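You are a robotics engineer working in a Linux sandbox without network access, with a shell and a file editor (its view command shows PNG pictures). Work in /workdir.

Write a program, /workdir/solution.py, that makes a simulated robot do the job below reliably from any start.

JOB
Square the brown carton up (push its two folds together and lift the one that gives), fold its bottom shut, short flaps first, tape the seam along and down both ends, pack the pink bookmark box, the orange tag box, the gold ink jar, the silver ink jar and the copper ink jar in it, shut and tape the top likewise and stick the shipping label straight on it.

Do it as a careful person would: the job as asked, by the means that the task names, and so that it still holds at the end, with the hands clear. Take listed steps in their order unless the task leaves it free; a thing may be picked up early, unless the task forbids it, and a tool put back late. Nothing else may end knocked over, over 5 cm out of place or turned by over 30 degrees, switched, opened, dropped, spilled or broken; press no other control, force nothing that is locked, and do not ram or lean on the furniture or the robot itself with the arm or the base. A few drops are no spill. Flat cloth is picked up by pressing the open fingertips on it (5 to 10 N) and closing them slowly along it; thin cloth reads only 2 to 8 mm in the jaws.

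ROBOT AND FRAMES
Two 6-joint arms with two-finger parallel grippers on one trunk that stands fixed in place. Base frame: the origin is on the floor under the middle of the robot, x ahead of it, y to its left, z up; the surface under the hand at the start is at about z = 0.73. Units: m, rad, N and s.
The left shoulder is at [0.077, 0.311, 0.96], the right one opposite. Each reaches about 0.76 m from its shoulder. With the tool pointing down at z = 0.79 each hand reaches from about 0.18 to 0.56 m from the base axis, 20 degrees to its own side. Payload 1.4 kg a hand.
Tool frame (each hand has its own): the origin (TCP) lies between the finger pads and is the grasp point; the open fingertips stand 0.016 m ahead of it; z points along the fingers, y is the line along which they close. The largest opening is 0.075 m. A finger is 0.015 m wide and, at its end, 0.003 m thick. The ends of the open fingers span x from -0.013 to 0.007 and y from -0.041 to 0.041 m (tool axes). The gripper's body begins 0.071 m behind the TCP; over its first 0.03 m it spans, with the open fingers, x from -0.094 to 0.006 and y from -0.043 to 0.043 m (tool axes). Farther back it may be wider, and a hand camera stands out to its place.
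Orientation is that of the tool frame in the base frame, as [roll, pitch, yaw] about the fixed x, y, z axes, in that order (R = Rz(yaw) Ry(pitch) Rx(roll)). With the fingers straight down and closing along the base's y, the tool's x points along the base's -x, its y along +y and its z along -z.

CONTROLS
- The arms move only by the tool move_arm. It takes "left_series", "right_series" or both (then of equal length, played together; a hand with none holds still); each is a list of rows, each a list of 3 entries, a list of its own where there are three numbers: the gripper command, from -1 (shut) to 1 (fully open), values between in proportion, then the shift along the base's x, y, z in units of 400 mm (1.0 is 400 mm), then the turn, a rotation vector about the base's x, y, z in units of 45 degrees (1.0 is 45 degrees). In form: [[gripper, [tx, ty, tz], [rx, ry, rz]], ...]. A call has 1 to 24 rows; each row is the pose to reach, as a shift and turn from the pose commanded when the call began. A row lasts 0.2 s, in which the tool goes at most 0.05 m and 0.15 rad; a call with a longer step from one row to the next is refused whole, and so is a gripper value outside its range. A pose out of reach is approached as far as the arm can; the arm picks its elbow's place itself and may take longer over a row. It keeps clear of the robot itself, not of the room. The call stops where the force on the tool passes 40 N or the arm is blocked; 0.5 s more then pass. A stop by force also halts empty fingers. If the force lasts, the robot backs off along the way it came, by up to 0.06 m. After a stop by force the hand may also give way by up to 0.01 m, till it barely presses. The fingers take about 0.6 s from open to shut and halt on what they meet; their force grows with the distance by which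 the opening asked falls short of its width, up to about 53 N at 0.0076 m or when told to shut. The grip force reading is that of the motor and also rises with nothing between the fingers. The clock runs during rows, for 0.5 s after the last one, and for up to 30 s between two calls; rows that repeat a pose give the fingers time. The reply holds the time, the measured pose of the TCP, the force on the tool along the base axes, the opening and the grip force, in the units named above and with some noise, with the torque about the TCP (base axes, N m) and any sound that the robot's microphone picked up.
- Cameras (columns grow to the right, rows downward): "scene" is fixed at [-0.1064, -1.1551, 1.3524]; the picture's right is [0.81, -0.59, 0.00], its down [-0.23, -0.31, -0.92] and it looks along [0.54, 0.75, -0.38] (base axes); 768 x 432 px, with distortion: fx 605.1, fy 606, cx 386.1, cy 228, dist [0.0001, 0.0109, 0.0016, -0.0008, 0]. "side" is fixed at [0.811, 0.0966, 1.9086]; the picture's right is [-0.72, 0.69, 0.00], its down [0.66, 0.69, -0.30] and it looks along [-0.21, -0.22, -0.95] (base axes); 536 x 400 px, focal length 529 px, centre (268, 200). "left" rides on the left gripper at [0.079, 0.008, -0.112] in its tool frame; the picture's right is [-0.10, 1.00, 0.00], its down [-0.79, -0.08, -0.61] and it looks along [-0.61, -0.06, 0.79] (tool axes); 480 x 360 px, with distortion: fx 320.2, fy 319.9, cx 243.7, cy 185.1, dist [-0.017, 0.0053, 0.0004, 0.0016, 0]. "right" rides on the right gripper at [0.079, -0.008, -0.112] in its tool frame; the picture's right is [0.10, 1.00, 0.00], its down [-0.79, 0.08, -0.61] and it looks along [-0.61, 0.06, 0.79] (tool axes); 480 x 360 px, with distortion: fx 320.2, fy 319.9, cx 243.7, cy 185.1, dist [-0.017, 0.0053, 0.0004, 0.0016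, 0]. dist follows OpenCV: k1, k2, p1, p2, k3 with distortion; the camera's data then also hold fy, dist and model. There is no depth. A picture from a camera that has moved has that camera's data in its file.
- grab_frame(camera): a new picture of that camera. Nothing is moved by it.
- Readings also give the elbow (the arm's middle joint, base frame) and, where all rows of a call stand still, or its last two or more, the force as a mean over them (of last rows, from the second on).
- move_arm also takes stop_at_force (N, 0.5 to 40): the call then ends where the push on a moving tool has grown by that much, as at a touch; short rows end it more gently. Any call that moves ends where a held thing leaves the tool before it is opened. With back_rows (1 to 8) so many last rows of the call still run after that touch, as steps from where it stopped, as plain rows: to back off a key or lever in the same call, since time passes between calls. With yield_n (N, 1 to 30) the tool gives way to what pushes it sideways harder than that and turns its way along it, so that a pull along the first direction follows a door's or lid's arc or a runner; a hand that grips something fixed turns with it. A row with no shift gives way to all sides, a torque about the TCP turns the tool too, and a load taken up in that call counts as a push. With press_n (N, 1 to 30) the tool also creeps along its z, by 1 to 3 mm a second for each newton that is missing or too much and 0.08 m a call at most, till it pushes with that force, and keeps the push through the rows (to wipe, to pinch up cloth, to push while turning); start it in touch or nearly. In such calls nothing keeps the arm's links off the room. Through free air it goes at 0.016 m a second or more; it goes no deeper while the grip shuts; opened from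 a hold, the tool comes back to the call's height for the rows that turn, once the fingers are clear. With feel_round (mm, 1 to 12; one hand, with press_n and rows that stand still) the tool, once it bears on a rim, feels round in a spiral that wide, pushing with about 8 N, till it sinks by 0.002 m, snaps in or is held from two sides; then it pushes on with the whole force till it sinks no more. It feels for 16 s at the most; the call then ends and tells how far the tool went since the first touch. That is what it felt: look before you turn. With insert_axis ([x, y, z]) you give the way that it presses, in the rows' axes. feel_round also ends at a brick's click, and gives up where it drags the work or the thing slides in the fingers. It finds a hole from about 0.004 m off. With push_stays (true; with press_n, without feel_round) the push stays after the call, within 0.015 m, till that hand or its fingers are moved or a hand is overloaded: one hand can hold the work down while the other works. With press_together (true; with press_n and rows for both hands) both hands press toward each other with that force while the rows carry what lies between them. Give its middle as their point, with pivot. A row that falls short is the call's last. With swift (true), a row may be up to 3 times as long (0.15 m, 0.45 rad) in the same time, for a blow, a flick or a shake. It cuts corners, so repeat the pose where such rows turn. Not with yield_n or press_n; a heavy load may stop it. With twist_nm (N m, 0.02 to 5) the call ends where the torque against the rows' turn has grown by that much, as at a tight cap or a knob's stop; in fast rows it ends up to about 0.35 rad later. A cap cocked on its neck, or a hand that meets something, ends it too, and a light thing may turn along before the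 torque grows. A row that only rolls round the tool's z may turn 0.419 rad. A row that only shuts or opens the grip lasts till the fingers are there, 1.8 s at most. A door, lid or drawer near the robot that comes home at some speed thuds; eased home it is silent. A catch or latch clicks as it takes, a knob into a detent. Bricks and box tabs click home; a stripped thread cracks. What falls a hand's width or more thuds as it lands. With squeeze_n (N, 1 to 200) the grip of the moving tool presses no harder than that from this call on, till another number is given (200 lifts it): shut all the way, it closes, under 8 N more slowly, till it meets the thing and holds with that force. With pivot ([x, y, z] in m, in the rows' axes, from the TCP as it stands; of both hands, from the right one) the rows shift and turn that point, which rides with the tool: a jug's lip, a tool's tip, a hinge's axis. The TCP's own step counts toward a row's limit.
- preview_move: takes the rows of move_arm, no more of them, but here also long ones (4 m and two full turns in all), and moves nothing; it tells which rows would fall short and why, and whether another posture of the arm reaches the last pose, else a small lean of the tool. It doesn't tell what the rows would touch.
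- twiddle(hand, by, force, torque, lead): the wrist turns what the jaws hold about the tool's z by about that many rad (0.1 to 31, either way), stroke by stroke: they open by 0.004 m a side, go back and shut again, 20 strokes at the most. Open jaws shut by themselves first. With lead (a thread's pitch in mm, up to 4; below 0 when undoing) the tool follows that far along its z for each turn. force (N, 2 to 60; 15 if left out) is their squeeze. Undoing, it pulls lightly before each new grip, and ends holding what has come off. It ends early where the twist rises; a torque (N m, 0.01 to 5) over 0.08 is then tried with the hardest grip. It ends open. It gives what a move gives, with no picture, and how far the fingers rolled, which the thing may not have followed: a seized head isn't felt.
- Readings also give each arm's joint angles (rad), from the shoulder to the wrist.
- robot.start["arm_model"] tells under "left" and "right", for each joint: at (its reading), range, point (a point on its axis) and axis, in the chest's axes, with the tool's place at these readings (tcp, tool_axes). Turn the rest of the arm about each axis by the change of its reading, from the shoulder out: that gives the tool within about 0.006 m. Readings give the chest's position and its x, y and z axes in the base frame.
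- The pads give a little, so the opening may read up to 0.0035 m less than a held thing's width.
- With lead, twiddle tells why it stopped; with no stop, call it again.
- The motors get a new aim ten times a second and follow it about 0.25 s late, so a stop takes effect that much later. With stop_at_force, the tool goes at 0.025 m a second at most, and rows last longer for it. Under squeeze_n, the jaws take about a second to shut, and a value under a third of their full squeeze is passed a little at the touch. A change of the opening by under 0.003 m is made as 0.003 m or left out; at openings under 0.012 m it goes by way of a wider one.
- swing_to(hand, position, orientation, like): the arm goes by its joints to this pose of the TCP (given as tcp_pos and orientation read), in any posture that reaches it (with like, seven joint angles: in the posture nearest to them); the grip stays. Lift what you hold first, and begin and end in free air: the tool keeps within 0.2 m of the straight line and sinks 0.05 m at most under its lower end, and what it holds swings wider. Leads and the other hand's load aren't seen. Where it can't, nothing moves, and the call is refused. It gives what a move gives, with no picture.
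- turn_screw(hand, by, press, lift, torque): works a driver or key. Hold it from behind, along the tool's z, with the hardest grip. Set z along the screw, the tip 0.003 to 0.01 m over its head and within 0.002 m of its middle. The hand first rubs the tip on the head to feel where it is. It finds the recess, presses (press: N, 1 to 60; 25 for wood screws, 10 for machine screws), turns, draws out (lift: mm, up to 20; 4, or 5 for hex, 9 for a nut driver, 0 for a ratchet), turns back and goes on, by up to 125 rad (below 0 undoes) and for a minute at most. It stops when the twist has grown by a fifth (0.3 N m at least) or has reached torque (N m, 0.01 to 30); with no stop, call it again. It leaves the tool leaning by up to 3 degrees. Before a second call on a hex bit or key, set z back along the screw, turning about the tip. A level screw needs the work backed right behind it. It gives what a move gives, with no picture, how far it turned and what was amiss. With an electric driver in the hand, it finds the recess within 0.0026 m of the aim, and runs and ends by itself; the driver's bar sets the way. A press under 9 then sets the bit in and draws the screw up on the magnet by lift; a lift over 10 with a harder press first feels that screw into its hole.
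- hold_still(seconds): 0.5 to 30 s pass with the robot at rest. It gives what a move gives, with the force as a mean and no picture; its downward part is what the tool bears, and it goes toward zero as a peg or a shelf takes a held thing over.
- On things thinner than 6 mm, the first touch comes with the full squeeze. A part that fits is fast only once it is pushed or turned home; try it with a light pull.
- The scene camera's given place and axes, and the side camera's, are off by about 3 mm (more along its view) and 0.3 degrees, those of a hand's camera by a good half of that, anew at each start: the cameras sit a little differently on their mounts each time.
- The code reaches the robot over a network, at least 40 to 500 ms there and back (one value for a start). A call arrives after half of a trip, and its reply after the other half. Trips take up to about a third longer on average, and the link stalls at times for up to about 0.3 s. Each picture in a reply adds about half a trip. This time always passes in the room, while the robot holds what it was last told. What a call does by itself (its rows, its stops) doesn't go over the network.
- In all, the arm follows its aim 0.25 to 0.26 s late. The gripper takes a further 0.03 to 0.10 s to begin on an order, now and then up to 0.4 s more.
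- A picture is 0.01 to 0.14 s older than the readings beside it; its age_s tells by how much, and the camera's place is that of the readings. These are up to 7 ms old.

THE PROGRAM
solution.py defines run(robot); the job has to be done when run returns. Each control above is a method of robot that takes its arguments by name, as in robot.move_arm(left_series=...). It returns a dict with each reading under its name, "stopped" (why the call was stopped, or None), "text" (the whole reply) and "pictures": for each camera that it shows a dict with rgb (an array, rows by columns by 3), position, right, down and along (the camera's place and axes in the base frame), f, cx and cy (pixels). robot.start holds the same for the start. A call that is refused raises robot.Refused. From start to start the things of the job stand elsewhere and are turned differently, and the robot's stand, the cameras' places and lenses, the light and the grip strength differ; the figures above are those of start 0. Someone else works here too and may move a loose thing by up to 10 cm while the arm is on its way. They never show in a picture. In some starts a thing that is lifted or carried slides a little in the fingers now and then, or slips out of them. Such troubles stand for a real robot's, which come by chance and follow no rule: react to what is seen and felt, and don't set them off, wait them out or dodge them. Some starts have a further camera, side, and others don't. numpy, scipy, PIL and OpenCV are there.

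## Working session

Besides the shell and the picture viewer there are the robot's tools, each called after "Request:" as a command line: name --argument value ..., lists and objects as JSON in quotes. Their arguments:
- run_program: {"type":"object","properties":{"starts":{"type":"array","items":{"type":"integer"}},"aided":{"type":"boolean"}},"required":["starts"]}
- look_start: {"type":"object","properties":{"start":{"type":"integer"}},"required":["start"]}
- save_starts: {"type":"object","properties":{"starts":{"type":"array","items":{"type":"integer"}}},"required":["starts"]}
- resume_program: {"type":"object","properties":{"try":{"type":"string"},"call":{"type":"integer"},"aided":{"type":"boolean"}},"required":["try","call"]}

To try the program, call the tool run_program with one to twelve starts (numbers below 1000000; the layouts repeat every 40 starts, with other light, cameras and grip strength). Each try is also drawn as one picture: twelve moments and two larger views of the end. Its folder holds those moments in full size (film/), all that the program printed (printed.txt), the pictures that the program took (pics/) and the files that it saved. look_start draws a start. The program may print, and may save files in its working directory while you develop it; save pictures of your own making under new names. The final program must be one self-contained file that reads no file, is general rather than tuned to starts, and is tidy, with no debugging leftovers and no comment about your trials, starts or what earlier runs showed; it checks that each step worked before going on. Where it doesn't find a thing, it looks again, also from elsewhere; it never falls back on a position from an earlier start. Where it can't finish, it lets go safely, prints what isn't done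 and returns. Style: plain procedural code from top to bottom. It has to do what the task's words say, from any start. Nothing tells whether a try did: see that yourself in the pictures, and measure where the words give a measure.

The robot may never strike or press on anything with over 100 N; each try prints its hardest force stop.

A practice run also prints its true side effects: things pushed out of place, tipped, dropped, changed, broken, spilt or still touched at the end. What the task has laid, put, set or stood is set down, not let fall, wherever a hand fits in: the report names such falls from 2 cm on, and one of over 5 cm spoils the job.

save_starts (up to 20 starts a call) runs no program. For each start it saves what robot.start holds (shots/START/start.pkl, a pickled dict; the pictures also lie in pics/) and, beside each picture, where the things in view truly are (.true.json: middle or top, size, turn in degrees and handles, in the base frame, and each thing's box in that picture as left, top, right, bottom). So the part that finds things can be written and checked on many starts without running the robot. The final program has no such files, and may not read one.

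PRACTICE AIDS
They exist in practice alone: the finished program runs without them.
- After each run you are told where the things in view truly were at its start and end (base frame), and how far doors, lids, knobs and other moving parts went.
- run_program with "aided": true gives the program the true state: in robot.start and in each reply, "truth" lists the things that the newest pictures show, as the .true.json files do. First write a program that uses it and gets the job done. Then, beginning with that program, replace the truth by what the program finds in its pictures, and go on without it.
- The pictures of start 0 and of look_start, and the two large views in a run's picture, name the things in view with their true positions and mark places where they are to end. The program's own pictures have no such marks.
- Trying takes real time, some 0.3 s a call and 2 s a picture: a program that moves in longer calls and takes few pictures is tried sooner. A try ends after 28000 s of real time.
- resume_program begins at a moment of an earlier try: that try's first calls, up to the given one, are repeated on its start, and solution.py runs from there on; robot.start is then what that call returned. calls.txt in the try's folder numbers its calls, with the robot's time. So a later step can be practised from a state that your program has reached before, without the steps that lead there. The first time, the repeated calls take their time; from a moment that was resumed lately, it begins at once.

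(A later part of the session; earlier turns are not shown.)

```bash
cd /workdir && cat src/carton.py src/square.py src/turn.py
```

```text
# ---------------------------------------------------------------- the carton's model

LONG, WIDE, TALL, CARD, FLAP = 0.22, 0.15, 0.101, 0.0035, 0.0763


def carton(middle, axes, opened, flaps):
    """Axes: along the long walls, across them, bottom to top. Flaps: four at the bottom, four at the top, in degrees inward."""
    return {'middle': np.asarray(middle, float), 'axes': axes, 'opened': float(opened), 'flaps': np.asarray(flaps, float)}


def folds(c):
    """The middles of the four folds; wall k runs from fold k to the next, and walls 0 and 2 are the long ones."""
    u, v, _ = c['axes'].T
    half = WIDE / 2 * (np.sin(np.radians(c['opened'])) * v - np.cos(np.radians(c['opened'])) * u)
    return c['middle'] + np.array([-LONG / 2 * u - half, LONG / 2 * u - half, LONG / 2 * u + half, -LONG / 2 * u + half])


def hinge(c, k):
    """Middle of the hinge of flap k, with the directions along it, out of the wall and out of the carton's end."""
    a, b = folds(c)[[k % 4, (k + 1) % 4]]
    along, end = unit(b - a), c['axes'][:, 2] * (1 if k > 3 else -1)
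    out = cross(along, c['axes'][:, 2])
    return (a + b) / 2 + out * CARD / 2 + end * (0.047 if k % 2 else 0.051), along, out, end


def flap_frame(c, k, angle=None):
    """The hinge of flap k, the direction from it to the flap's edge and the flap's outer normal."""
    at, _, out, end = hinge(c, k)
    a = np.radians(c['flaps'][k] if angle is None else angle)
    return at, np.cos(a) * end - np.sin(a) * out, np.cos(a) * out + np.sin(a) * end


def plates(c):
    """The four walls and the eight flaps as boxes."""
    walls, flaps = [], []
    for k in range(8):
        at, along, out, end = hinge(c, k)
        _, reach, normal = flap_frame(c, k)
        half = (WIDE if k % 2 else LONG) / 2
        flaps.append(box(at + reach * FLAP / 2, np.stack([along, reach, normal], 1), [half - 0.003, FLAP / 2, CARD / 2]))
        if k < 4:
            walls.append(box(at - end * ((at - c['middle']) @ end), np.stack([along, end, out], 1), [half, TALL / 2, CARD / 2]))
    return walls + flaps


def moved(c, turn=np.eye(3), about=None, by=0):
    about = c['middle'] if about is None else about
    return dict(c, middle=about + turn @ (c['middle'] - about) + by, axes=turn @ c['axes'])


def corners(boxes):
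    signs = np.array([[x, y, z] for x in (-1, 1) for y in (-1, 1) for z in (-1, 1)])
    return np.vstack([middle + (signs * half) @ axes.T for middle, axes, half in boxes])


def on_table(c):
    return moved(c, by=(TABLE - corners(plates(c))[:, 2].min()) * EZ)


def bench():
    """The carton's working place, on the table and clear of the tray, and the turn of its long walls that suits both arms there."""
    place = vec(max(np.clip(S['edge'] + 0.16, 0.43, 0.445), S['edge'] + 0.065), min(-0.2, corners(S['things']['tray'])[:, 1].min() - 0.155), 0)
    return place, bearing(place - shoulder('right')) - 59


def note_carton(c):
    S['carton'], S['things']['carton'] = c, plates(c)


# ---------------------------------------------------------------- squaring the carton up

FACE = vec(0.007, 0, 0.016)


def slid(c, x, share=1.0):
    """The carton a share of the way to a place and turn."""
    return moved(c, rot(EZ, share * wrap(x[2] - bearing(c['axes'][:, 0]))), by=share * vec(*(x[:2] - c['middle'][:2]), 0))


def near_tray(*points):
    """What speaks against fingertips at these points of the table, as they may catch the tray's rim."""
    return (max(0.022 - gaps(np.array(points), S['things']['tray']).min(), 0) / 0.004) ** 2


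def span():
    return np.linalg.norm(tip('left') - tip('right'))


def clasp_way(hand, states, side, height, force):
    """The poses in which a hand's fingertips press on one side of the carton through its states, and their cost.
    The side is given by its place in the carton's own axes."""
    stages, boxes, extra = [], obstacles('carton'), 0
    for s in states:
        at, into, R = (s['middle'] + s['axes'] @ side) * vec(1, 1, 0) + height * EZ, -unit(s['axes'] @ side), tool_axes()
        overhang = (hand_shape(hand, 0)[:4, :3] @ (into @ R).T).max(0) - (TIP_CORNERS @ (into @ R).T).max(0)
        R = R[(overhang < 0.003) & (R[:, 2, 2] < -0.72)]
        p = np.c_[touching(at, R, into)[0][:, :2], touching(at, R, -EZ)[0][:, 2]]
        stages.append(dict(poses=(p, R), opening=0, boxes=boxes[1:], soft=plates(s), force=force * into / 2, off=0.02 * (EZ - into)))
        extra = max(extra, near_tray(at, at - 0.008 * into))
    way, cost = plan(hand, stages)
    return way, cost + extra


def slide(x, sides, height, force):
    """Clasps the carton between the two hands' fingertips, at one of these sides and the opposite one,
    and slides it toward a place and turn as far as the arms allow."""
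    c, best = S['carton'], (60, None)
    for share, extra in ((1, 0), (0.65, 6), (0.35, 14)):
        states = [slid(c, x, t) for t in np.linspace(0, share, 4)]
        for i, side in enumerate(sides):
            side = side * np.sign((c['axes'] @ side)[1])
            (left, cost), (right, cost2) = clasp_way('left', states, side, height, force), clasp_way('right', states, -side, height, force)
            best = min(best, (cost + cost2 + extra + 3 * i, dict(left=left, right=right), states, side), key=lambda b: b[0])
        if best[0] < extra + 7:
            break
    must(best[1], 'the hands cannot clasp the carton')
    _, ways, states, side = best
    log('slide', 'cost %.1f' % best[0], c['middle'], round(bearing(c['axes'][:, 0])), '->', states[-1]['middle'], round(bearing(states[-1]['axes'][:, 0])), x, side)

    def at(i, gap, rise, inward=0):
        out = states[i]['axes'] @ unit(side)
        return {h: [shifted(ways[h][i], sign * gap * out + rise * EZ) + (-sign * inward * out,)] for h, sign in (('left', 1), ('right', -1))}

    for hand, way in at(0, 0.02, 0.03).items():
        S['grip'][hand] = -1
        travel(hand, way[0][:2])
    must(see_carton() < 0.015, 'the carton was moved')
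    S['maybe'] = states[1:]
    move(**at(0, 0.014, 0.008), step=0.015)
    settle(*HANDS, tries=1)
    move(**at(0, 0.013, 0), step=0.003)
    settle(*HANDS, tries=1)
    move(**at(0, -0.008, 0), step=0.004, rest=0)
    for i in range(len(states)):
        move(**at(i, -0.008, 0, force), step=0.012, turn=0.08, rest=3 if i == 3 else 0)
        log('   span %.0f' % (1000 * (span() - 2 * np.linalg.norm(side))))
        if span() < 2 * np.linalg.norm(side) - 0.022:
            break
    move(**at(i, 0.006, 0.003), rest=0)
    move(**at(i, 0.02, 0.03), step=0.012)
    note_carton(states[i])


def stop_pose(foot, u, twist, height, lean=28):
    """The left fingers as a stop at the carton's left fold. At this lean their upper edge is as high as the fold's crease."""
    return touching(foot + height * EZ, rot(EZ, twist) @ rot(cross(u, EZ), -lean) @ frame(-EZ, cross(EZ, u)), -EZ)


def lifter_pose(foot, u, opened, lean, tilt, twist=0):
    """The flat of the right fingers leaning over the fold that gives."""
    a = np.radians(opened)
    fold = foot - LONG * u + WIDE * (np.sin(a) * EZ - np.cos(a) * u) - min(opened / 15, 1) * (0.002 * EZ + 0.003 * u)
    return tip_at(fold + 0.001 * EZ, rot(cross(u, EZ), -lean) @ frame(-EZ, rot(EZ, twist) @ u) @ rot(EX, tilt), FACE)


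def diagonal_push(u, opened, force, down):
    a = np.radians(opened)
    slope = min(np.tan(0.6 * a), WIDE * np.sin(a) / (LONG + WIDE * np.cos(a))) if opened < 90 else 0.7
    return -force * u - down * EZ, force * (u - slope * EZ)


def reopened(c, opened):
    """The lying carton opened to another angle, the wall on the table staying where it is."""
    s = dict(c, opened=float(opened))
    return moved(s, by=folds(c)[0] - folds(s)[0])


def fold_foot(c):
    return folds(c)[1] * vec(1, 1, 0) + TABLE * EZ + 0.001 * c['axes'][:, 0]


def squaring_ways(c):
    """How hard it is for the soft arms to push the carton's folds together where it lies, and the best leans of the two hands for it."""
    foot, u, boxes = fold_foot(c), c['axes'][:, 0], obstacles('carton')[1:]

    def strained(hand, at, force):
        return (max(lead(hand, at, force * (c['opened'] < 30)) - 0.11, 0) / 0.01) ** 2

    stop, cost = easiest('left', [(abs(twist) / 30 + strained('left', stop_pose(foot, u, twist, 0), -22 * u - 10 * EZ),
                                   [(*stop_pose(foot + 0.012 * u, u, twist, h), twist) for h in (0, 0.04)]) for twist in range(-20, 51, 10)], boxes, 0)
    lifter, cost2 = easiest('right', [(abs(tilt) / 40 + twist / 20 + strained('right', lifter_pose(foot, u, 10, 12, tilt, twist), 25 * u),
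                                       [(*lifter_pose(foot, u, a, 14, tilt, twist), tilt, twist) for a in (0, 75)]) for tilt in range(-30, 31, 10) for twist in (0, 15, 30)], boxes, 0)
    return cost + cost2 + near_tray(foot + 0.02 * u), stop[0][2], lifter[0][2:]


def squaring_place():
    """The place and turn at which the flat carton is squared most easily, with its cost."""
    c, side = S['carton'], corners(S['things']['tray'])[:, 1].min()
    outline = np.array([[a, 0, b] for a in np.linspace(-1, 1, 9) for b in np.linspace(-1, 1, 5)]) * vec((LONG + WIDE) / 2, 0, TALL / 2 + FLAP)
    places = []
    for x in [vec(ahead, side - aside, yaw) for ahead in max(S['edge'] + 0.065, 0.36) + np.arange(0, 0.05, 0.02) for aside in (0.21, 0.24, 0.27) for yaw in range(60, 86, 5)]:
        s = slid(c, x)
        clear = gaps(s['middle'] + outline @ s['axes'].T, obstacles('carton')[1:]).min()
        if clear > 0.008:
            places.append((squaring_ways(s)[0] + (max(0.025 - clear, 0) / 0.01) ** 2, x))
    return min(places, key=lambda place: place[0]) if places else (np.inf, None)


def bring_to_square():
    """Slides the flat carton to where it is squared more easily, as long as that gains something."""
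    (least, x), before = squaring_place(), np.inf
    for _ in range(5):
        cost = squaring_ways(S['carton'])[0]
        log('squaring here %.1f there %.1f' % (cost, least), x)
        if cost < max(least + 1.5, 4) or before - 1 < cost < 15:
            return
        slide(x, [(LONG + WIDE) / 2 * EX, (TALL / 2 + FLAP) * EZ], TABLE, 4)
        see_carton(free='right')
        before = cost


def lift_fold(twist, spin):
    """The left fingers stop one fold; the right ones push the other toward it and lift it to 75 degrees. Gives the place of the stop."""
    c = S['carton']
    u, first = c['axes'][:, 0], c['opened'] if c['opened'] > 8 else 0
    foot = fold_foot(c) + 0.012 * u

    def lifter(opened, lean, by):
        return shifted(lifter_pose(foot, u, opened, lean, *spin), by)

    S['grip'] = {hand: -1 for hand in HANDS}
    travel('left', stop_pose(foot + 0.006 * u, u, twist, 0.04))
    travel('right', lifter(first, 12, 0.04 * EZ - 0.032 * u))
    must(see_carton() < 0.008, 'the carton was moved')
    move(left=[stop_pose(foot + 0.002 * u, u, twist, 0.008)], right=[lifter(first, 12, 0.009 * EZ - 0.026 * u)], step=0.015)
    settle(*HANDS, tries=2)
    move(left=[stop_pose(foot, u, twist, -0.002) + (-3 * EZ,)], right=[lifter(first, 12, 0.001 * EZ - 0.026 * u)], step=0.003)
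    push(left=-8 * EZ)
    go('right', lifter(first, 12, 0.001 * EZ), step=0.003)
    push(left=-4 * u - 8 * EZ, right=7 * u)
    S['maybe'] = [reopened(c, a) for a in (15, 30, 45, 60)]
    ahead = u * ((tip('right') - within(goal('right'), (FACE, np.eye(3)))[0]) @ u)
    if not first:
        go('right', lifter(0, 12, ahead + 0.02 * EZ), step=0.005)
        must(push(left=-20 * u - 10 * EZ, right=24 * u), 'the hands cannot push the folds together')
        # The fold gives most easily when the fingers lie flat on its edge, so they are rocked through that lean.
        go('right', *[lifter(0, lean, ahead + 0.02 * EZ) for lean in (1, 12)], turn=0.02)
    flat = span()
    for opened, force in ((15, 23), (20, 20), (25, 17), (30, 14), (40, 10), (50, 7), (60, 5), (75, 4)):
        left, right = diagonal_push(u, opened, force, 3 + force / 4)
        if opened > first:
            must(move(left=[stop_pose(foot, u, twist, -0.002) + (0.85 * left,)], right=[lifter(opened, 14, ahead) + (right,)], step=0.01, rest=0), 'the carton does not give')
        if opened == 40 and not first and span() > flat:
            go('right', lifter(20, 14, ahead) + (8 * u,), lifter(0, 12, ahead + 0.004 * EZ), step=0.01)
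            push(left=-4 * EZ, right=0 * u)
            raise Trouble('the fold does not give')
    note_carton(moved(reopened(c, 75), by=0.012 * u))
    must(see_carton() < 0.04, 'the fold did not lift')
    return foot


def overbend(foot, u, twist, spin):
    """Leads the half open carton to where the arms can press it well past square, so that it stays square when it springs back."""
    u2 = heading(120)
    foot2 = bench()[0] + vec(0, -0.04, TABLE) + LONG / 2 * u2
    late = easiest('right', [(abs(t) / 80, [(*lifter_pose(foot2, u2, a, lean, t), t) for a, lean in ((75, 5), (100, 14), (135, 25))]) for t in range(-50, 51, 10)],
                   obstacles('carton')[1:], 0)[0][0][2]

    def lean_on(t, opened, force, off=0):
        at, way = foot + (foot2 - foot) * t, heading(bearing(u) + t * wrap(bearing(u2) - bearing(u)))
        left, right = diagonal_push(way, opened, force, 0)
        lifter = lifter_pose(at, way, opened, np.interp(opened, [80, 100, 135], [14 - 9 * t, 14, 25]), spin[0] + (late - spin[0]) * t, spin[1] * (1 - t))
        stop = stop_pose(at, way, twist * (1 - t), np.interp(opened, [75, 90], [0.004, 0.02]), np.interp(opened, [75, 90], [28, 62]))
        move(left=[stop + (left,)], right=[shifted(lifter, off * EZ) + (right,)], step=0.01, rest=0)

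    for t, opened in ((0.1, 75), (0.4, 75), (0.7, 75), (1, 75), (1, 90), (1, 105), (1, 120), (1, 135)):
        lean_on(t, opened, 4)
    stay(*HANDS, rows=10)
    for opened, off in ((120, 0), (105, 0.002), (95, 0.008), (90, 0.018)):
        lean_on(1, opened, 0, off)
    move(left=[shifted(goal('left'), 0.04 * u2 + 0.03 * EZ)], right=[shifted(goal('right'), 0.01 * EZ - 0.04 * u2)])
    c = reopened(S['carton'], 86)
    note_carton(moved(c, rot(EZ, bearing(u2) - bearing(c['axes'][:, 0])), fold_foot(c), foot2 - fold_foot(c)))
    S['maybe'] = [reopened(S['carton'], a) for a in (30, 45, 60)]


def square_up():
    view_carton()
    if S['carton']['opened'] < 8:
        bring_to_square()
    if S['carton']['opened'] < 76:
        u, (cost, twist, spin) = S['carton']['axes'][:, 0], squaring_ways(S['carton'])
        log('square', twist, spin, 'cost %.1f' % cost)
        S['point']['right'] = FACE
        overbend(lift_fold(twist, spin), u, twist, spin)
        S['point']['right'] = TIP
        view_carton()
    must(S['carton']['opened'] >= 76, 'the carton does not stay square')


# ---------------------------------------------------------------- turning the carton over

def lay_down():
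    """Clasps the standing carton between the two hands' fingertips and lifts it, so that it swings onto its far wall."""
    c, (place, yaw) = S['carton'], bench()
    place, yaw, along = place - 0.03 * EY, yaw - 9, seam(c, 0)[1]
    spot = c['axes'].T @ (0.042 * cross(along, EZ) - 0.022 * EZ)
    turn = wrap(yaw - bearing(along), 180)
    start, end = c['middle'] + c['axes'] @ spot, place + rot(EZ, turn) @ rot(along, -90) @ c['axes'] @ spot
    states = []
    for tipped, share, lift in ((0, 0, 0), (25, 0, 0), (50, 0, 0.006), (105, 0.5, 0.03), (105, 1, 0.03), (90, 1, 0)):
        s = on_table(moved(c, rot(EZ, turn * share) @ rot(along, -tipped)))
        states.append((moved(s, by=(start + (end - start) * share - s['middle'] - s['axes'] @ spot) * vec(1, 1, 0) + lift * EZ), rot(EZ, turn * share) @ along))
    ways, sides = {}, {'left': 1, 'right': -1}
    for hand, side in sides.items():
        S['grip'][hand] = -1
        stages = [touches(s['middle'] + s['axes'] @ spot - side * (LONG / 2 + CARD) * line, side * line, boxes=obstacles('carton'), soft=plates(s), force=6 * line)
                  for s, line in states]
        for i in (0, -1):
            stages[i]['off'] = -0.03 * side * states[i][1]
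        ways[hand], cost = plan(hand, stages)
        log('clasp', hand, 'cost %.1f' % cost)
        must(ways[hand], 'the %s hand cannot clasp the carton' % hand)

    def at(i, gap=0.0, force=0):
        return {h: [shifted(ways[h][i], -gap * side * states[i][1]) + (force * side * states[i][1],)] for h, side in sides.items()}

    for hand, way in at(0, 0.025).items():
        travel(hand, way[0][:2])
    settle(*HANDS, tries=1)
    must(see_carton() < 0.012, 'the carton was moved')
    S['maybe'] = [states[i][0] for i in (0, 3, 5)]
    move(**at(0, 0.002), step=0.01, rest=0)
    for i in range(len(states)):
        move(**at(i, 0, 9), step=0.01, turn=0.08, rest=8 if i == 2 else 1)
    move(**at(-1))
    move(**at(-1, 0.03), step=0.015)
    note_carton(states[-1][0])


def swinging(c, axis, angle, place, yaw):
    """States of a carton that is lifted, tipped about a level axis, turned by yaw and set down at a place."""
    def state(share, lift):
        s = on_table(moved(c, rot(EZ, yaw * share ** 1.5) @ rot(axis, angle * min(1, 1.15 * share))))
        return moved(s, by=(place - c['middle']) * vec(1, 1, 0) * share + lift * EZ)

    count = int(max(abs(angle), abs(yaw)) / 20) + 2
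    return [c] + [state(i / count, 0.018) for i in range(count + 1)] + [state(1, 0)]


def flap_holds(hand, states, flaps):
    """The easiest way to take the carton through its states by one of these flaps: cost and tool poses, the first and last off the flap."""
    best, c, boxes = (np.inf, None), states[0], obstacles('carton')
    for k in flaps:
        at, reach, normal = flap_frame(c, k)
        spots = [at + reach * (FLAP - 0.018) + hinge(c, k)[1] * side for side in (-0.025, 0, 0.025)]
        p, R = [np.concatenate(part) for part in zip(*[pinches(spot, normal, 0)['poses'] for spot in spots])]
        off = p + 0.05 * reach - 0.02 * R[..., 2]
        cost = sum(pose_costs(hand, at, R, boxes + plates(c), None, 0.035) for at in (p, off)) + 100 * (R[..., 2] @ reach > -0.3)
        p, off, R, cost = p[cost < 20], off[cost < 20], R[cost < 20], cost[cost < 20]
        way = [(s['middle'] + (at - c['middle']) @ c['axes'] @ s['axes'].T, s['axes'] @ c['axes'].T @ R)
               for s, at in [(c, off)] + [(s, p) for s in states] + [(states[-1], off)]]
        if len(cost):
            cost = cost + np.max([pose_costs(hand, p, R, boxes) for p, R in way], 0)
            i = cost.argmin()
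            best = min(best, (cost[i], [(p[i], R[i]) for p, R in way]), key=lambda b: b[0])
    return best


def take_round(choices, flaps):
    """Takes the carton by a flap through the easiest of several (extra cost, list of states)."""
    (cost, way), extra, states = min(((flap_holds('right', states, flaps), extra, states) for extra, states in choices), key=lambda b: b[0][0] + b[1])
    log('round', 'cost %.1f' % cost, [i for i, s in enumerate(choices) if s[1] is states])
    must(cost < 60, 'no flap of the carton is within reach')
    open_to('right', 0.035)
    travel('right', way[0])
    settle('right', tries=1)
    go('right', way[1], step=0.02)
    must(grip('right', 0, rows=4, squeeze_n=15) > 0.001, 'the fingers missed the flap')
    S['maybe'] = states[::3]
    must(go('right', *way[2:-2], step=0.02, turn=0.1) and width('right') > 0.001, 'the carton slipped from the fingers')
    go('right', shifted(way[-2], -0.003 * EZ), step=0.006)
    grip('right', 0.035, squeeze_n=200)
    go('right', way[-1], step=0.02)
    note_carton(states[-1])


def stand(end, leeway=1.0):
    """Brings the carton to stand at its working place with this end up."""
    (place, yaw), flaps = bench(), range(4 * end, 4 * end + 4)
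    for k in range(7):
        view_carton()
        c = S['carton']
        out, turn = hinge(c, 4 * end)[3], wrap(yaw - bearing(c['axes'][:, 0]), 180)
        if out[2] < -0.5:
            lay_down()
        elif out[2] < 0.5:
            choices = [(0, swinging(c, cross(out, EZ), 90, place, spin)) for spin in range(-150, -80, 10)]
            take_round(choices + [(12, swinging(c, EX, 0, place - 0.03 * EY, wrap(yaw - 100 - bearing(out))))], flaps)
        elif max(abs(turn) / 5, np.linalg.norm((c['middle'] - place)[:2]) / 0.015) < leeway + 0.15 * max(k - 2, 0):
            return
        elif S['packed'] or c['flaps'][flaps].max() > 25:
            slide(vec(*place[:2], bearing(c['axes'][:, 0]) + turn), [(LONG / 2 + CARD) * EX, (WIDE / 2 + CARD) * EY], c['middle'][2] + 0.015, 6.5)
        else:
            take_round([(0, swinging(c, EX, 0, place, turn))], flaps)
    raise Trouble('the carton does not come to stand where it should')
```

```bash
cd /workdir && cat src/flaps.py src/main.py src/dbg.py exp/common.py exp/full.py
```

```text
# ---------------------------------------------------------------- folding the flaps

def bent(c, flaps, angle):
    angles = c['flaps'].copy()
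    angles[list(flaps)] = angle
    return dict(c, flaps=angles)


def squared(c, k):
    """The carton once it is square, the wall of flap k having kept its middle."""
    s = dict(c, opened=90.0)
    return moved(s, by=hinge(c, k)[0] - hinge(s, k)[0])


def tuck_way(hand, c, k, steps, sweep):
    """The easiest way to take flap k between the fingers and fold it through steps of flap angle, hand angle and opening.
    Gives the poses, the first two of which lead to the flap, and the point of the outer finger that bears on it."""
    s, other = squared(c, k), S['want'][OTHER[hand]]
    at, reach, normal = flap_frame(s, k, 0)
    axis, along = cross(normal, reach), hinge(s, k)[1]
    spots = [0.054 * reach + along * side for side in np.linspace(-1, 1, 9) * (0.052 if k % 2 else 0.08)]
    p0, R0 = [np.concatenate(part) for part in zip(*[pinches(spot, normal, 0)['poses'] for spot in spots])]
    keep = R0[..., 2] @ reach < -0.3
    p0, R0 = p0[keep], R0[keep]
    corner = np.where(R0[..., 0] @ reach < 0, 0.007, -0.004)[:, None] * EX + 0.016 * EZ
    ahead = (R0 @ corner[..., None])[..., 0]
    now = rot(EZ, bearing(hinge(c, k)[1]) - bearing(along)) @ rot(axis, c['flaps'][k])
    way = [(at + (p0 - ahead + back * (0.04 * reach - 0.015 * R0[..., 2])) @ now.T, now @ R0) for back in (1, 0)]
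    costs = [pose_costs(hand, p, R, obstacles('carton') + plates(c), other, 0.04) for p, R in way]
    for flap, angle, opening in steps:
        p = at + (p0 + CARD / 2 * normal) @ rot(axis, flap).T - (ahead + opening / 2 * normal) @ rot(axis, angle).T
        way.append((p, rot(axis, angle) @ R0))
        rest = [b for i, b in enumerate(plates(s)) if i != 4 + k]
        costs.append(pose_costs(hand, *way[-1], obstacles('carton'), other, opening, soft=rest))
    costs.append(pose_costs(hand, *way[-1], obstacles('carton') + sweep, None, opening))
    i = (np.max(costs, 0) + 0.1 * np.sum(costs, 0)).argmin()
    log('tuck', k, 'cost %.1f' % np.array(costs)[:, i].max(), np.array(costs)[:, i].round(0))
    return [(p[i], R[i]) for p, R in way], corner[i], np.sign(R0[i][:, 1] @ normal) * EY


def tuck(hand, k, last, sweep=()):
    """Bends a flap in between the fingers, then opens them and pushes it on to its last angle with the outer one."""
    c, most = S['carton'], 68 if k in (0, 2) else 57
    held = [(a, a, CARD) for a in np.linspace(c['flaps'][k], most, 5)]
    pushed = [(a, a - back, opening) for a, back, opening in zip(np.linspace(most, 84 if k % 2 else 77, 5)[1:], (8, 22, 38, 55), (0.012, 0.019, 0.027, 0.035))]
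    pushed += [((85 + last) / 2, 20, 0.035), (last, 15, 0.035)] if k % 2 else [(last, 12, 0.035)]
    (near, start, *way), corner, outer = tuck_way(hand, c, k, held + pushed, list(sweep))
    open_to(hand, 0.04)
    travel(hand, near)
    settle(hand, tries=1)
    go(hand, start, step=0.02)
    must(grip(hand, 0, rows=4, squeeze_n=40) > 0.001, 'the fingers missed the flap')
    must(go(hand, way[0] + (-(3 if k % 2 else 5.5) * EZ,), *way[1:5], turn=0.08), 'the flap does not fold')
    log('   held lag %.0f' % (1000 * lag(hand)))
    for (angle, _, opening), pose in zip(pushed, way[5:]):
        open_to(hand, opening)
        S['point'][hand] = corner + opening / 2 * outer
        go(hand, pose + (-(4 if k % 2 else 6) / np.sin(np.radians(angle)) * EZ,), step=0.01, turn=0.08, rest=0)
        settle(hand, tol=0.004, tries=2)
    must(lag(hand) < 0.018, 'the flap does not fold')
    note_carton(bent(squared(c, k), [k], last))
    return way[-2]


def leave_flap(hand, k, above):
    S['trim'][hand] *= 0
    out = hinge(S['carton'], k)[2]
    go(hand, shifted(above, 0.004 * EZ) + (0 * EZ,), shifted(above, 0.03 * EZ + 0.005 * out), step=0.008)
    S['point'][hand] = TIP
    withdraw(hand, (hinge(S['carton'], k)[0][2] + 0.1 - tip(hand)[2]) * EZ + 0.01 * out)
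    note_carton(bent(S['carton'], [k], 0.55 * S['carton']['flaps'][k] - 5))


def crease(k):
    """Pushes a short flap into the carton and pinches it against its wall, so that it stays down."""
    c = S['carton']
    at, along, out, end = hinge(c, k)
    p, R = [np.concatenate(part) for part in zip(*[pinches(at + along * side, out, 0)['poses'] for side in np.arange(-0.045, 0.046, 0.015)])]
    p, R = p[R[..., 2] @ end < -0.7] - 0.016 * R[R[..., 2] @ end < -0.7][..., 2], R[R[..., 2] @ end < -0.7]
    steps = [(0.07, 0.008, 0.075), (0.025, 0.008, 0.075), (0, 0.016, 0.075), (-0.032, 0.02, 0.075), (-0.032, 0.012, 0.045), (-0.032, 0.004, 0.02), (-0.032, 0.003, 0.006)]
    boxes = obstacles('carton') + [b for i, b in enumerate(plates(c)) if i not in (4 + k, k % 4)]
    costs = [pose_costs('right', p + height * end - inward * out, R, boxes, None, opening) for height, inward, opening in steps]
    i = (np.max(costs, 0) + 0.1 * np.sum(costs, 0)).argmin()
    log('crease', k, 'cost %.1f' % np.array(costs)[:, i].max(), np.array(costs)[:, i].round(0))
    way = [(p[i] + height * end - inward * out, R[i]) for height, inward, _ in steps]
    open_to('right', 0.075)
    travel('right', way[0])
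    settle('right', tries=1)
    S['point']['right'] = vec(0.001, -0.038 * np.sign(R[i][:, 1] @ out), 0.016)
    go('right', way[1], way[2] + (-3 * EZ,), way[3] + (-4 * EZ,), step=0.01)
    for j in (4, 5, 6):
        open_to('right', steps[j][2])
        go('right', way[j] + (-2 * EZ,), step=0.005, rest=2)
    for j in (5, 4, 3):
        open_to('right', steps[j][2])
        go('right', way[j], step=0.005)
    go('right', way[2] + (0 * EZ,), way[1], step=0.006)
    go('right', way[0])
    S['point']['right'] = TIP
    note_carton(bent(c, [k], 88))


def seam(c, end):
    """The middle of the shut end's outer face and the direction along it, away from the left arm."""
    u = c['axes'][:, 0]
    return (hinge(c, 4 * end)[0] + hinge(c, 4 * end + 2)[0]) / 2 + CARD / 2 * EZ, u * np.sign(u @ (c['middle'] - shoulder('left')))


def press_pose(end, height, back=0.075):
    """The left hand over the near end of the seam, a finger on either side of it."""
    middle, along = seam(S['carton'], end)
    return tip_at(middle - back * along + height * EZ, frame(along - EZ, -EZ), FACE)


def press_flaps(end):
    """The left hand's open fingers, one on each long flap, press both shut and stay there."""
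    across, bias = cross(EZ, seam(S['carton'], end)[1]), np.zeros(3)
    open_to('left', 0.075)
    travel('left', shifted(press_pose(end, 0.075), -0.006 * across))
    settle('left', tries=2)
    S['point']['left'] = FACE
    for height, aside, opening, force in ((0.048, -0.006, 0.075, 0), (0.03, 0, 0.075, 1.5), (0.018, 0.004, 0.068, 3.5), (0.008, 0.004, 0.058, 5.5),
                                          (0, 0.004, 0.05, 8), (0, 0.004, 0.05, 13)):
        open_to('left', opening)
        p, R = shifted(press_pose(end, height), aside * across)
        press('left', (p + bias, R), force)
        miss = p + R @ FACE - tip('left')
        bias = np.clip(bias + 0.6 * miss, -0.015, 0.015) * vec(1, 1, 0)
        log('   press', height, (-1000 * miss @ shaft(S['carton'])[0]).round(0))
    must(np.linalg.norm(miss) < 0.028 and miss[2] > -0.008, 'the long flaps do not go down')
    note_carton(bent(S['carton'], range(4 * end, 4 * end + 4), 90))


def bear(hand, spots, force, others, sweep=()):
    """Presses down on the easiest of some spots of the carton, clear of the other arm at these joint angles."""
    p, R = [np.concatenate(part) for part in zip(*[touching(spot, tool_axes(), -EZ) for spot in spots])]
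    boxes = obstacles('carton') + list(sweep)
    cost = np.max([pose_costs(hand, p, R, boxes, q, 0, plates(S['carton'])) for q in others], 0) + 3 * (1 + R[:, 2, 2]) ** 2
    cost += pose_costs(hand, p + 0.04 * EZ, R, boxes) + (give(hand, p, R, force * EZ) / 0.05) ** 2
    hold = p[cost.argmin()], R[cost.argmin()]
    log('bear', hand, 'cost %.1f' % cost.min())
    S['point'][hand], S['grip'][hand] = TIP, -1
    travel(hand, shifted(hold, 0.035 * EZ))
    settle(hand, tries=1)
    go(hand, shifted(hold, 0.004 * EZ), step=0.01, rest=0)
    press(hand, hold, force)


def lift_off(hand, by=0.03 * EZ):
    go(hand, shifted(goal(hand), by) + (0 * EZ,), step=0.01)
    S['point'][hand] = TIP


def sweep_of(k):
    return [plates(bent(S['carton'], [k], a))[4 + k] for a in (0, 20, 35, 50, 65, 80)]


def fold_flaps(end):
    """The near short flap is creased so that it stays down; the right hand holds the far one, then the first long one, while the left folds on."""
    c = S['carton']
    along = seam(c, end)[1]
    across = cross(EZ, along)
    near, far = sorted((4 * end + 1, 4 * end + 3), key=lambda k: hinge(c, k)[0] @ along)
    second, first = sorted((4 * end, 4 * end + 2), key=lambda k: hinge(c, k)[0] @ across)
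    if c['flaps'][[first, second]].max() < 25:
        if c['flaps'][near] < 45:
            leave_flap('right', near, tuck('right', near, 120))
            see_carton()
        crease(near)
        stand(end, 1.4)
        mark('creased')
        above = tuck('right', far, 98, sweep_of(first))
        see_carton()
    if c['flaps'][[first, second]].min() < 38:
        above_first = tuck('left', first, 86)
        if S['push']['right'].any():
            leave_flap('right', far, above)
        note_carton(bent(S['carton'], [near, far], 90))
        see_carton()
        middle = seam(S['carton'], end)[0]
        bear('right', [middle + s * along + 0.028 * across for s in (0.03, 0.055, 0.08)], 9, [S['want']['left'], joints('left', *press_pose(end, 0.075))], sweep_of(second))
        leave_flap('left', first, above_first)
        note_carton(bent(S['carton'], [first], 90))
        see_carton()
        mark('first')
        leave_flap('left', second, tuck('left', second, 86))
        see_carton()
    press_flaps(end)
    if S['push']['right'].any():
        lift_off('right')
    see_carton()


# ---------------------------------------------------------------- the job

def let_go():
    """Puts back what the hands hold, frees them from the carton and parks them."""
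    for hand in HANDS[::-1]:
        S['point'][hand] = TIP
        name, at = S['taken'].get(hand, (None, None))
        if name is None or width(hand) < 0.01:
            let_off(hand)
            name = None
            grip(hand, min(width(hand) + 0.015, 0.075) if width(hand) > 0.001 else 0, squeeze_n=200)
        rise = 0.03
        if 'carton' in S and np.linalg.norm((tip(hand) - S['carton']['middle'])[:2]) < 0.2:
            rise = max(corners(plates(S['carton']))[:, 2].max() + 0.03 - tip(hand)[2], 0.03)
        try:
            withdraw(hand, rise * EZ)
        except Trouble:
            push(**{hand: 0 * EZ})
        if name:
            travel(hand, shifted(at, 0.04 * EZ))
            go(hand, at, step=0.008)
            grip(hand, min(width(hand) + 0.02, 0.075))
            let_off(hand)
            go(hand, shifted(at, 0.05 * EZ))
            note(name, S['at'][name])
    for hand in HANDS:
        park(hand)


def put_gun_back():
    if 'gun' not in S['things']:
        seek('gun', [picture(name) for name in S['fixed']])
    shift_gun(S['home'])
    for hand in HANDS:
        park(hand)


STEPS = ([('finding the things', survey, ()), ('squaring the carton up', square_up, ()), ('standing it on its top', stand, (0,)),
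          ('shutting and taping the bottom', seal, (0,)), ('turning the carton over', stand, (1,))]
         + [('packing the ' + TITLES[name], pack, (name,)) for name in SIZES]
         + [('shutting and taping the top', seal, (1,)), ('taking the label', take_label, ()), ('laying the label on', lay_label, ()),
            ('rubbing the label on', rub_label, ()), ('putting the tape gun back', put_gun_back, ())])


def attempt(what, step, arguments):
    """Tries a step up to four times, letting go after each failure. Tells whether it was done."""
    for _ in range(TRIES):
        try:
            log('STEP', what, S.get('n'), S['last'].get('t'))
            step(*arguments)
            mark(what)
            return True
        except (Trouble, S['robot'].Refused) as trouble:
            print('While %s: %s.' % (what, trouble))
            log('TROUBLE', S.get('n'), trouble)
        for _ in range(3):
            try:
                let_go()
                break
            except (Trouble, S['robot'].Refused) as trouble:
                print('While letting go: %s.' % trouble)
        if S['taken']:
            break
    return False


def work(steps):
    for i, step in enumerate(steps):
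        if not attempt(*step):
            print('Not done: %s.' % '; '.join(what for what, _, _ in steps[i:]))
            return
    print('The carton is packed, taped and labelled.')
import pickle
REC = open('rec.pkl', 'wb')
LOG = open('log.txt', 'w')
np.set_printoptions(precision=4, suppress=True, linewidth=200, legacy='1.25')


def log(*a):
    print(*a, file=LOG, flush=True)


def slim(r):
    return {k: v for k, v in r.items() if k != 'pictures'}


def dump(*a):
    pickle.dump(a, REC)
    REC.flush()


def mine():
    return {k: v for k, v in S.items() if k not in ('robot', 'last', 'axes', 'n', 'cache', 'seen', 'fresh')}


def trace(r, plan):
    S['n'] = S.get('n', 0) + 1
    S['fresh'] = {}
    dump('move', S['n'], slim(r), mine(), list(plan))
    for h in plan:
        g, G = goal(h)
        log('  #%d %s' % (S['n'], h[0]), (tip(h) * 1000).round(0), 'e', ((tip(h) - g - G @ S['point'][h]) * 1000).round(0), 'F', np.round(r[h + '_wrist_force']), 'w%.1f/%.0f' % (1000 * r[h + '_gripper_width'], r[h + '_finger_force']), (r['stopped'] or '')[:70])
    for line in r['text'].split('\n'):
        if not line.startswith(('t:', 'stop', 'left_', 'right_', 'chest', 'left joints', 'right joints')) and line:
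            log('     !', line)


def truth():
    t = S['last'].get('truth') or []
    t = t['things'] if isinstance(t, dict) else t
    return {x['name']: x for x in t}


def wait(t):
    S['n'] = S.get('n', 0) + 1
    S['last'] = S['robot'].hold_still(seconds=t)


def mark(name):
    wait(0.5)
    dump('move', S['n'], slim(S['last']), mine(), [])
    log('MARK', name, S['n'])


def resume(robot, run, n):
    begin(robot)
    f = open('/workdir/runs/%s/rec.pkl' % run, 'rb')
    while True:
        try:
            r = pickle.load(f)
        except EOFError:
            break
        if r[0] == 'move' and r[1] <= n:
            S.update(r[3])
    S['n'] = n
    log('resumed', run, n, robot.start.get('t'))



def grab(name):
    S['n'] = S.get('n', 0) + 1
    r = S['robot'].grab_frame(camera=name)
    S['last'] = {**S['last'], **slim(r)}
    S.setdefault('seen', {}).update(truth()); S.setdefault('fresh', {}).update(truth())
    dump('snap', S['n'], name, r['pictures'][name], slim(S['last']), r.get('truth'), {h: np.copy(S['fault'][h]) for h in HANDS}, mine())
    return r['pictures'][name]


SIDES = ('front', 'left', 'back', 'right')
NAMES = {'pink': 'pink bookmark box', 'orange': 'orange tag box', 'gold': 'gold ink jar', 'silver': 'silver ink jar', 'copper': 'copper ink jar'}

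def yawed(deg):
    return rot(EZ, deg)

def truth_carton(t):
    """the carton in its own labelling, from the truth"""
    c = S.get('own') or carton([0, 0, 0], np.eye(3), 2, np.zeros(8))
    c = carton([0, 0, 0], np.eye(3), c['opened'], c['flaps'].copy())
    for n, s, o in (('back', -1, 180), ('left', 1, 0), ('right', 1, 0)):
        if 'brown carton %s wall' % n in t: c['opened'] = o + s * t['brown carton %s wall' % n]['now']
    names = ['brown carton %s wall' % s for s in SIDES] + ['brown carton %s %s flap' % (s, e) for e in ('bottom', 'top') for s in SIDES]
    names[0] = 'brown carton'
    for k in range(8):
        if names[4 + k] in t: c['flaps'][k] = t[names[4 + k]]['now']
    P, Q = [], []
    for i, (n, b) in enumerate(zip(names, plates(c))):
        if n in t:
            P.append(b[0]); Q.append(t[n]['centre'])
            if i > 3: P.append(hinge(c, i - 4)[0]); Q.append(t[n]['pivot'])
    if len(P) < 4: return None
    P, Q = np.array(P), np.array(Q)
    R = Rotation.align_vectors(Q - Q.mean(0), P - P.mean(0))[0].as_matrix()
    c.update(axes=R, middle=Q.mean(0) - R @ P.mean(0))
    S['own'] = c
    return c

def true_x(name, t=None):
    t = S.get('seen', {}) if t is None else t
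    if name == 'flat':
        c = truth_carton(t)
        return None if c is None else vec(*c['middle'][:2], bearing(c['axes'][:, 0]))
    full = {'gun': 'red tape gun', 'label': 'shipping label', **NAMES}.get(name)
    if full in t:
        x = t[full]; p = vec(*x['centre'])
        if name == 'gun': p = p + yawed(x['yaw']) @ vec(.039, .005, 0)
        return vec(p[0], p[1], x['yaw'] + (90 if name == 'label' else 0))

def error(name, x):
    t = true_x(name)
    return '' if t is None else 'ERR %.0f %.0f %.0f' % (*(1000 * (x - t)[:2]), 0 if name in JARS else wrap(x[2] - t[2], 360 if name in ('gun', 'flat') else 180))

def judge(c, found, i, views):
    t = truth_carton(S.get('fresh', {}))
    text = ''
    if t is not None:
        flip = np.diag(c['axes'].T @ t['axes']).round()
        text = 'ERR %s rot %s open %.0f flaps %s' % ((1000 * (c['middle'] - t['middle'])).round(0), np.degrees(rotvec(c['axes'] @ t['axes'].T)).round(0), c['opened'] - t['opened'], t['flaps'].round(0))
    log('  see #%d' % S.get('n', 0), i, [v['name'][:2] for v in views], 'found %.2f' % found, (1000 * c['middle']).round(0), 'yaw %.0f open %.0f' % (bearing(c['axes'][:, 0]), c['opened']), c['flaps'].round(0), text)
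    return c


TRIES = 3


def run(robot):
    begin(robot)
    work(STEPS)
```

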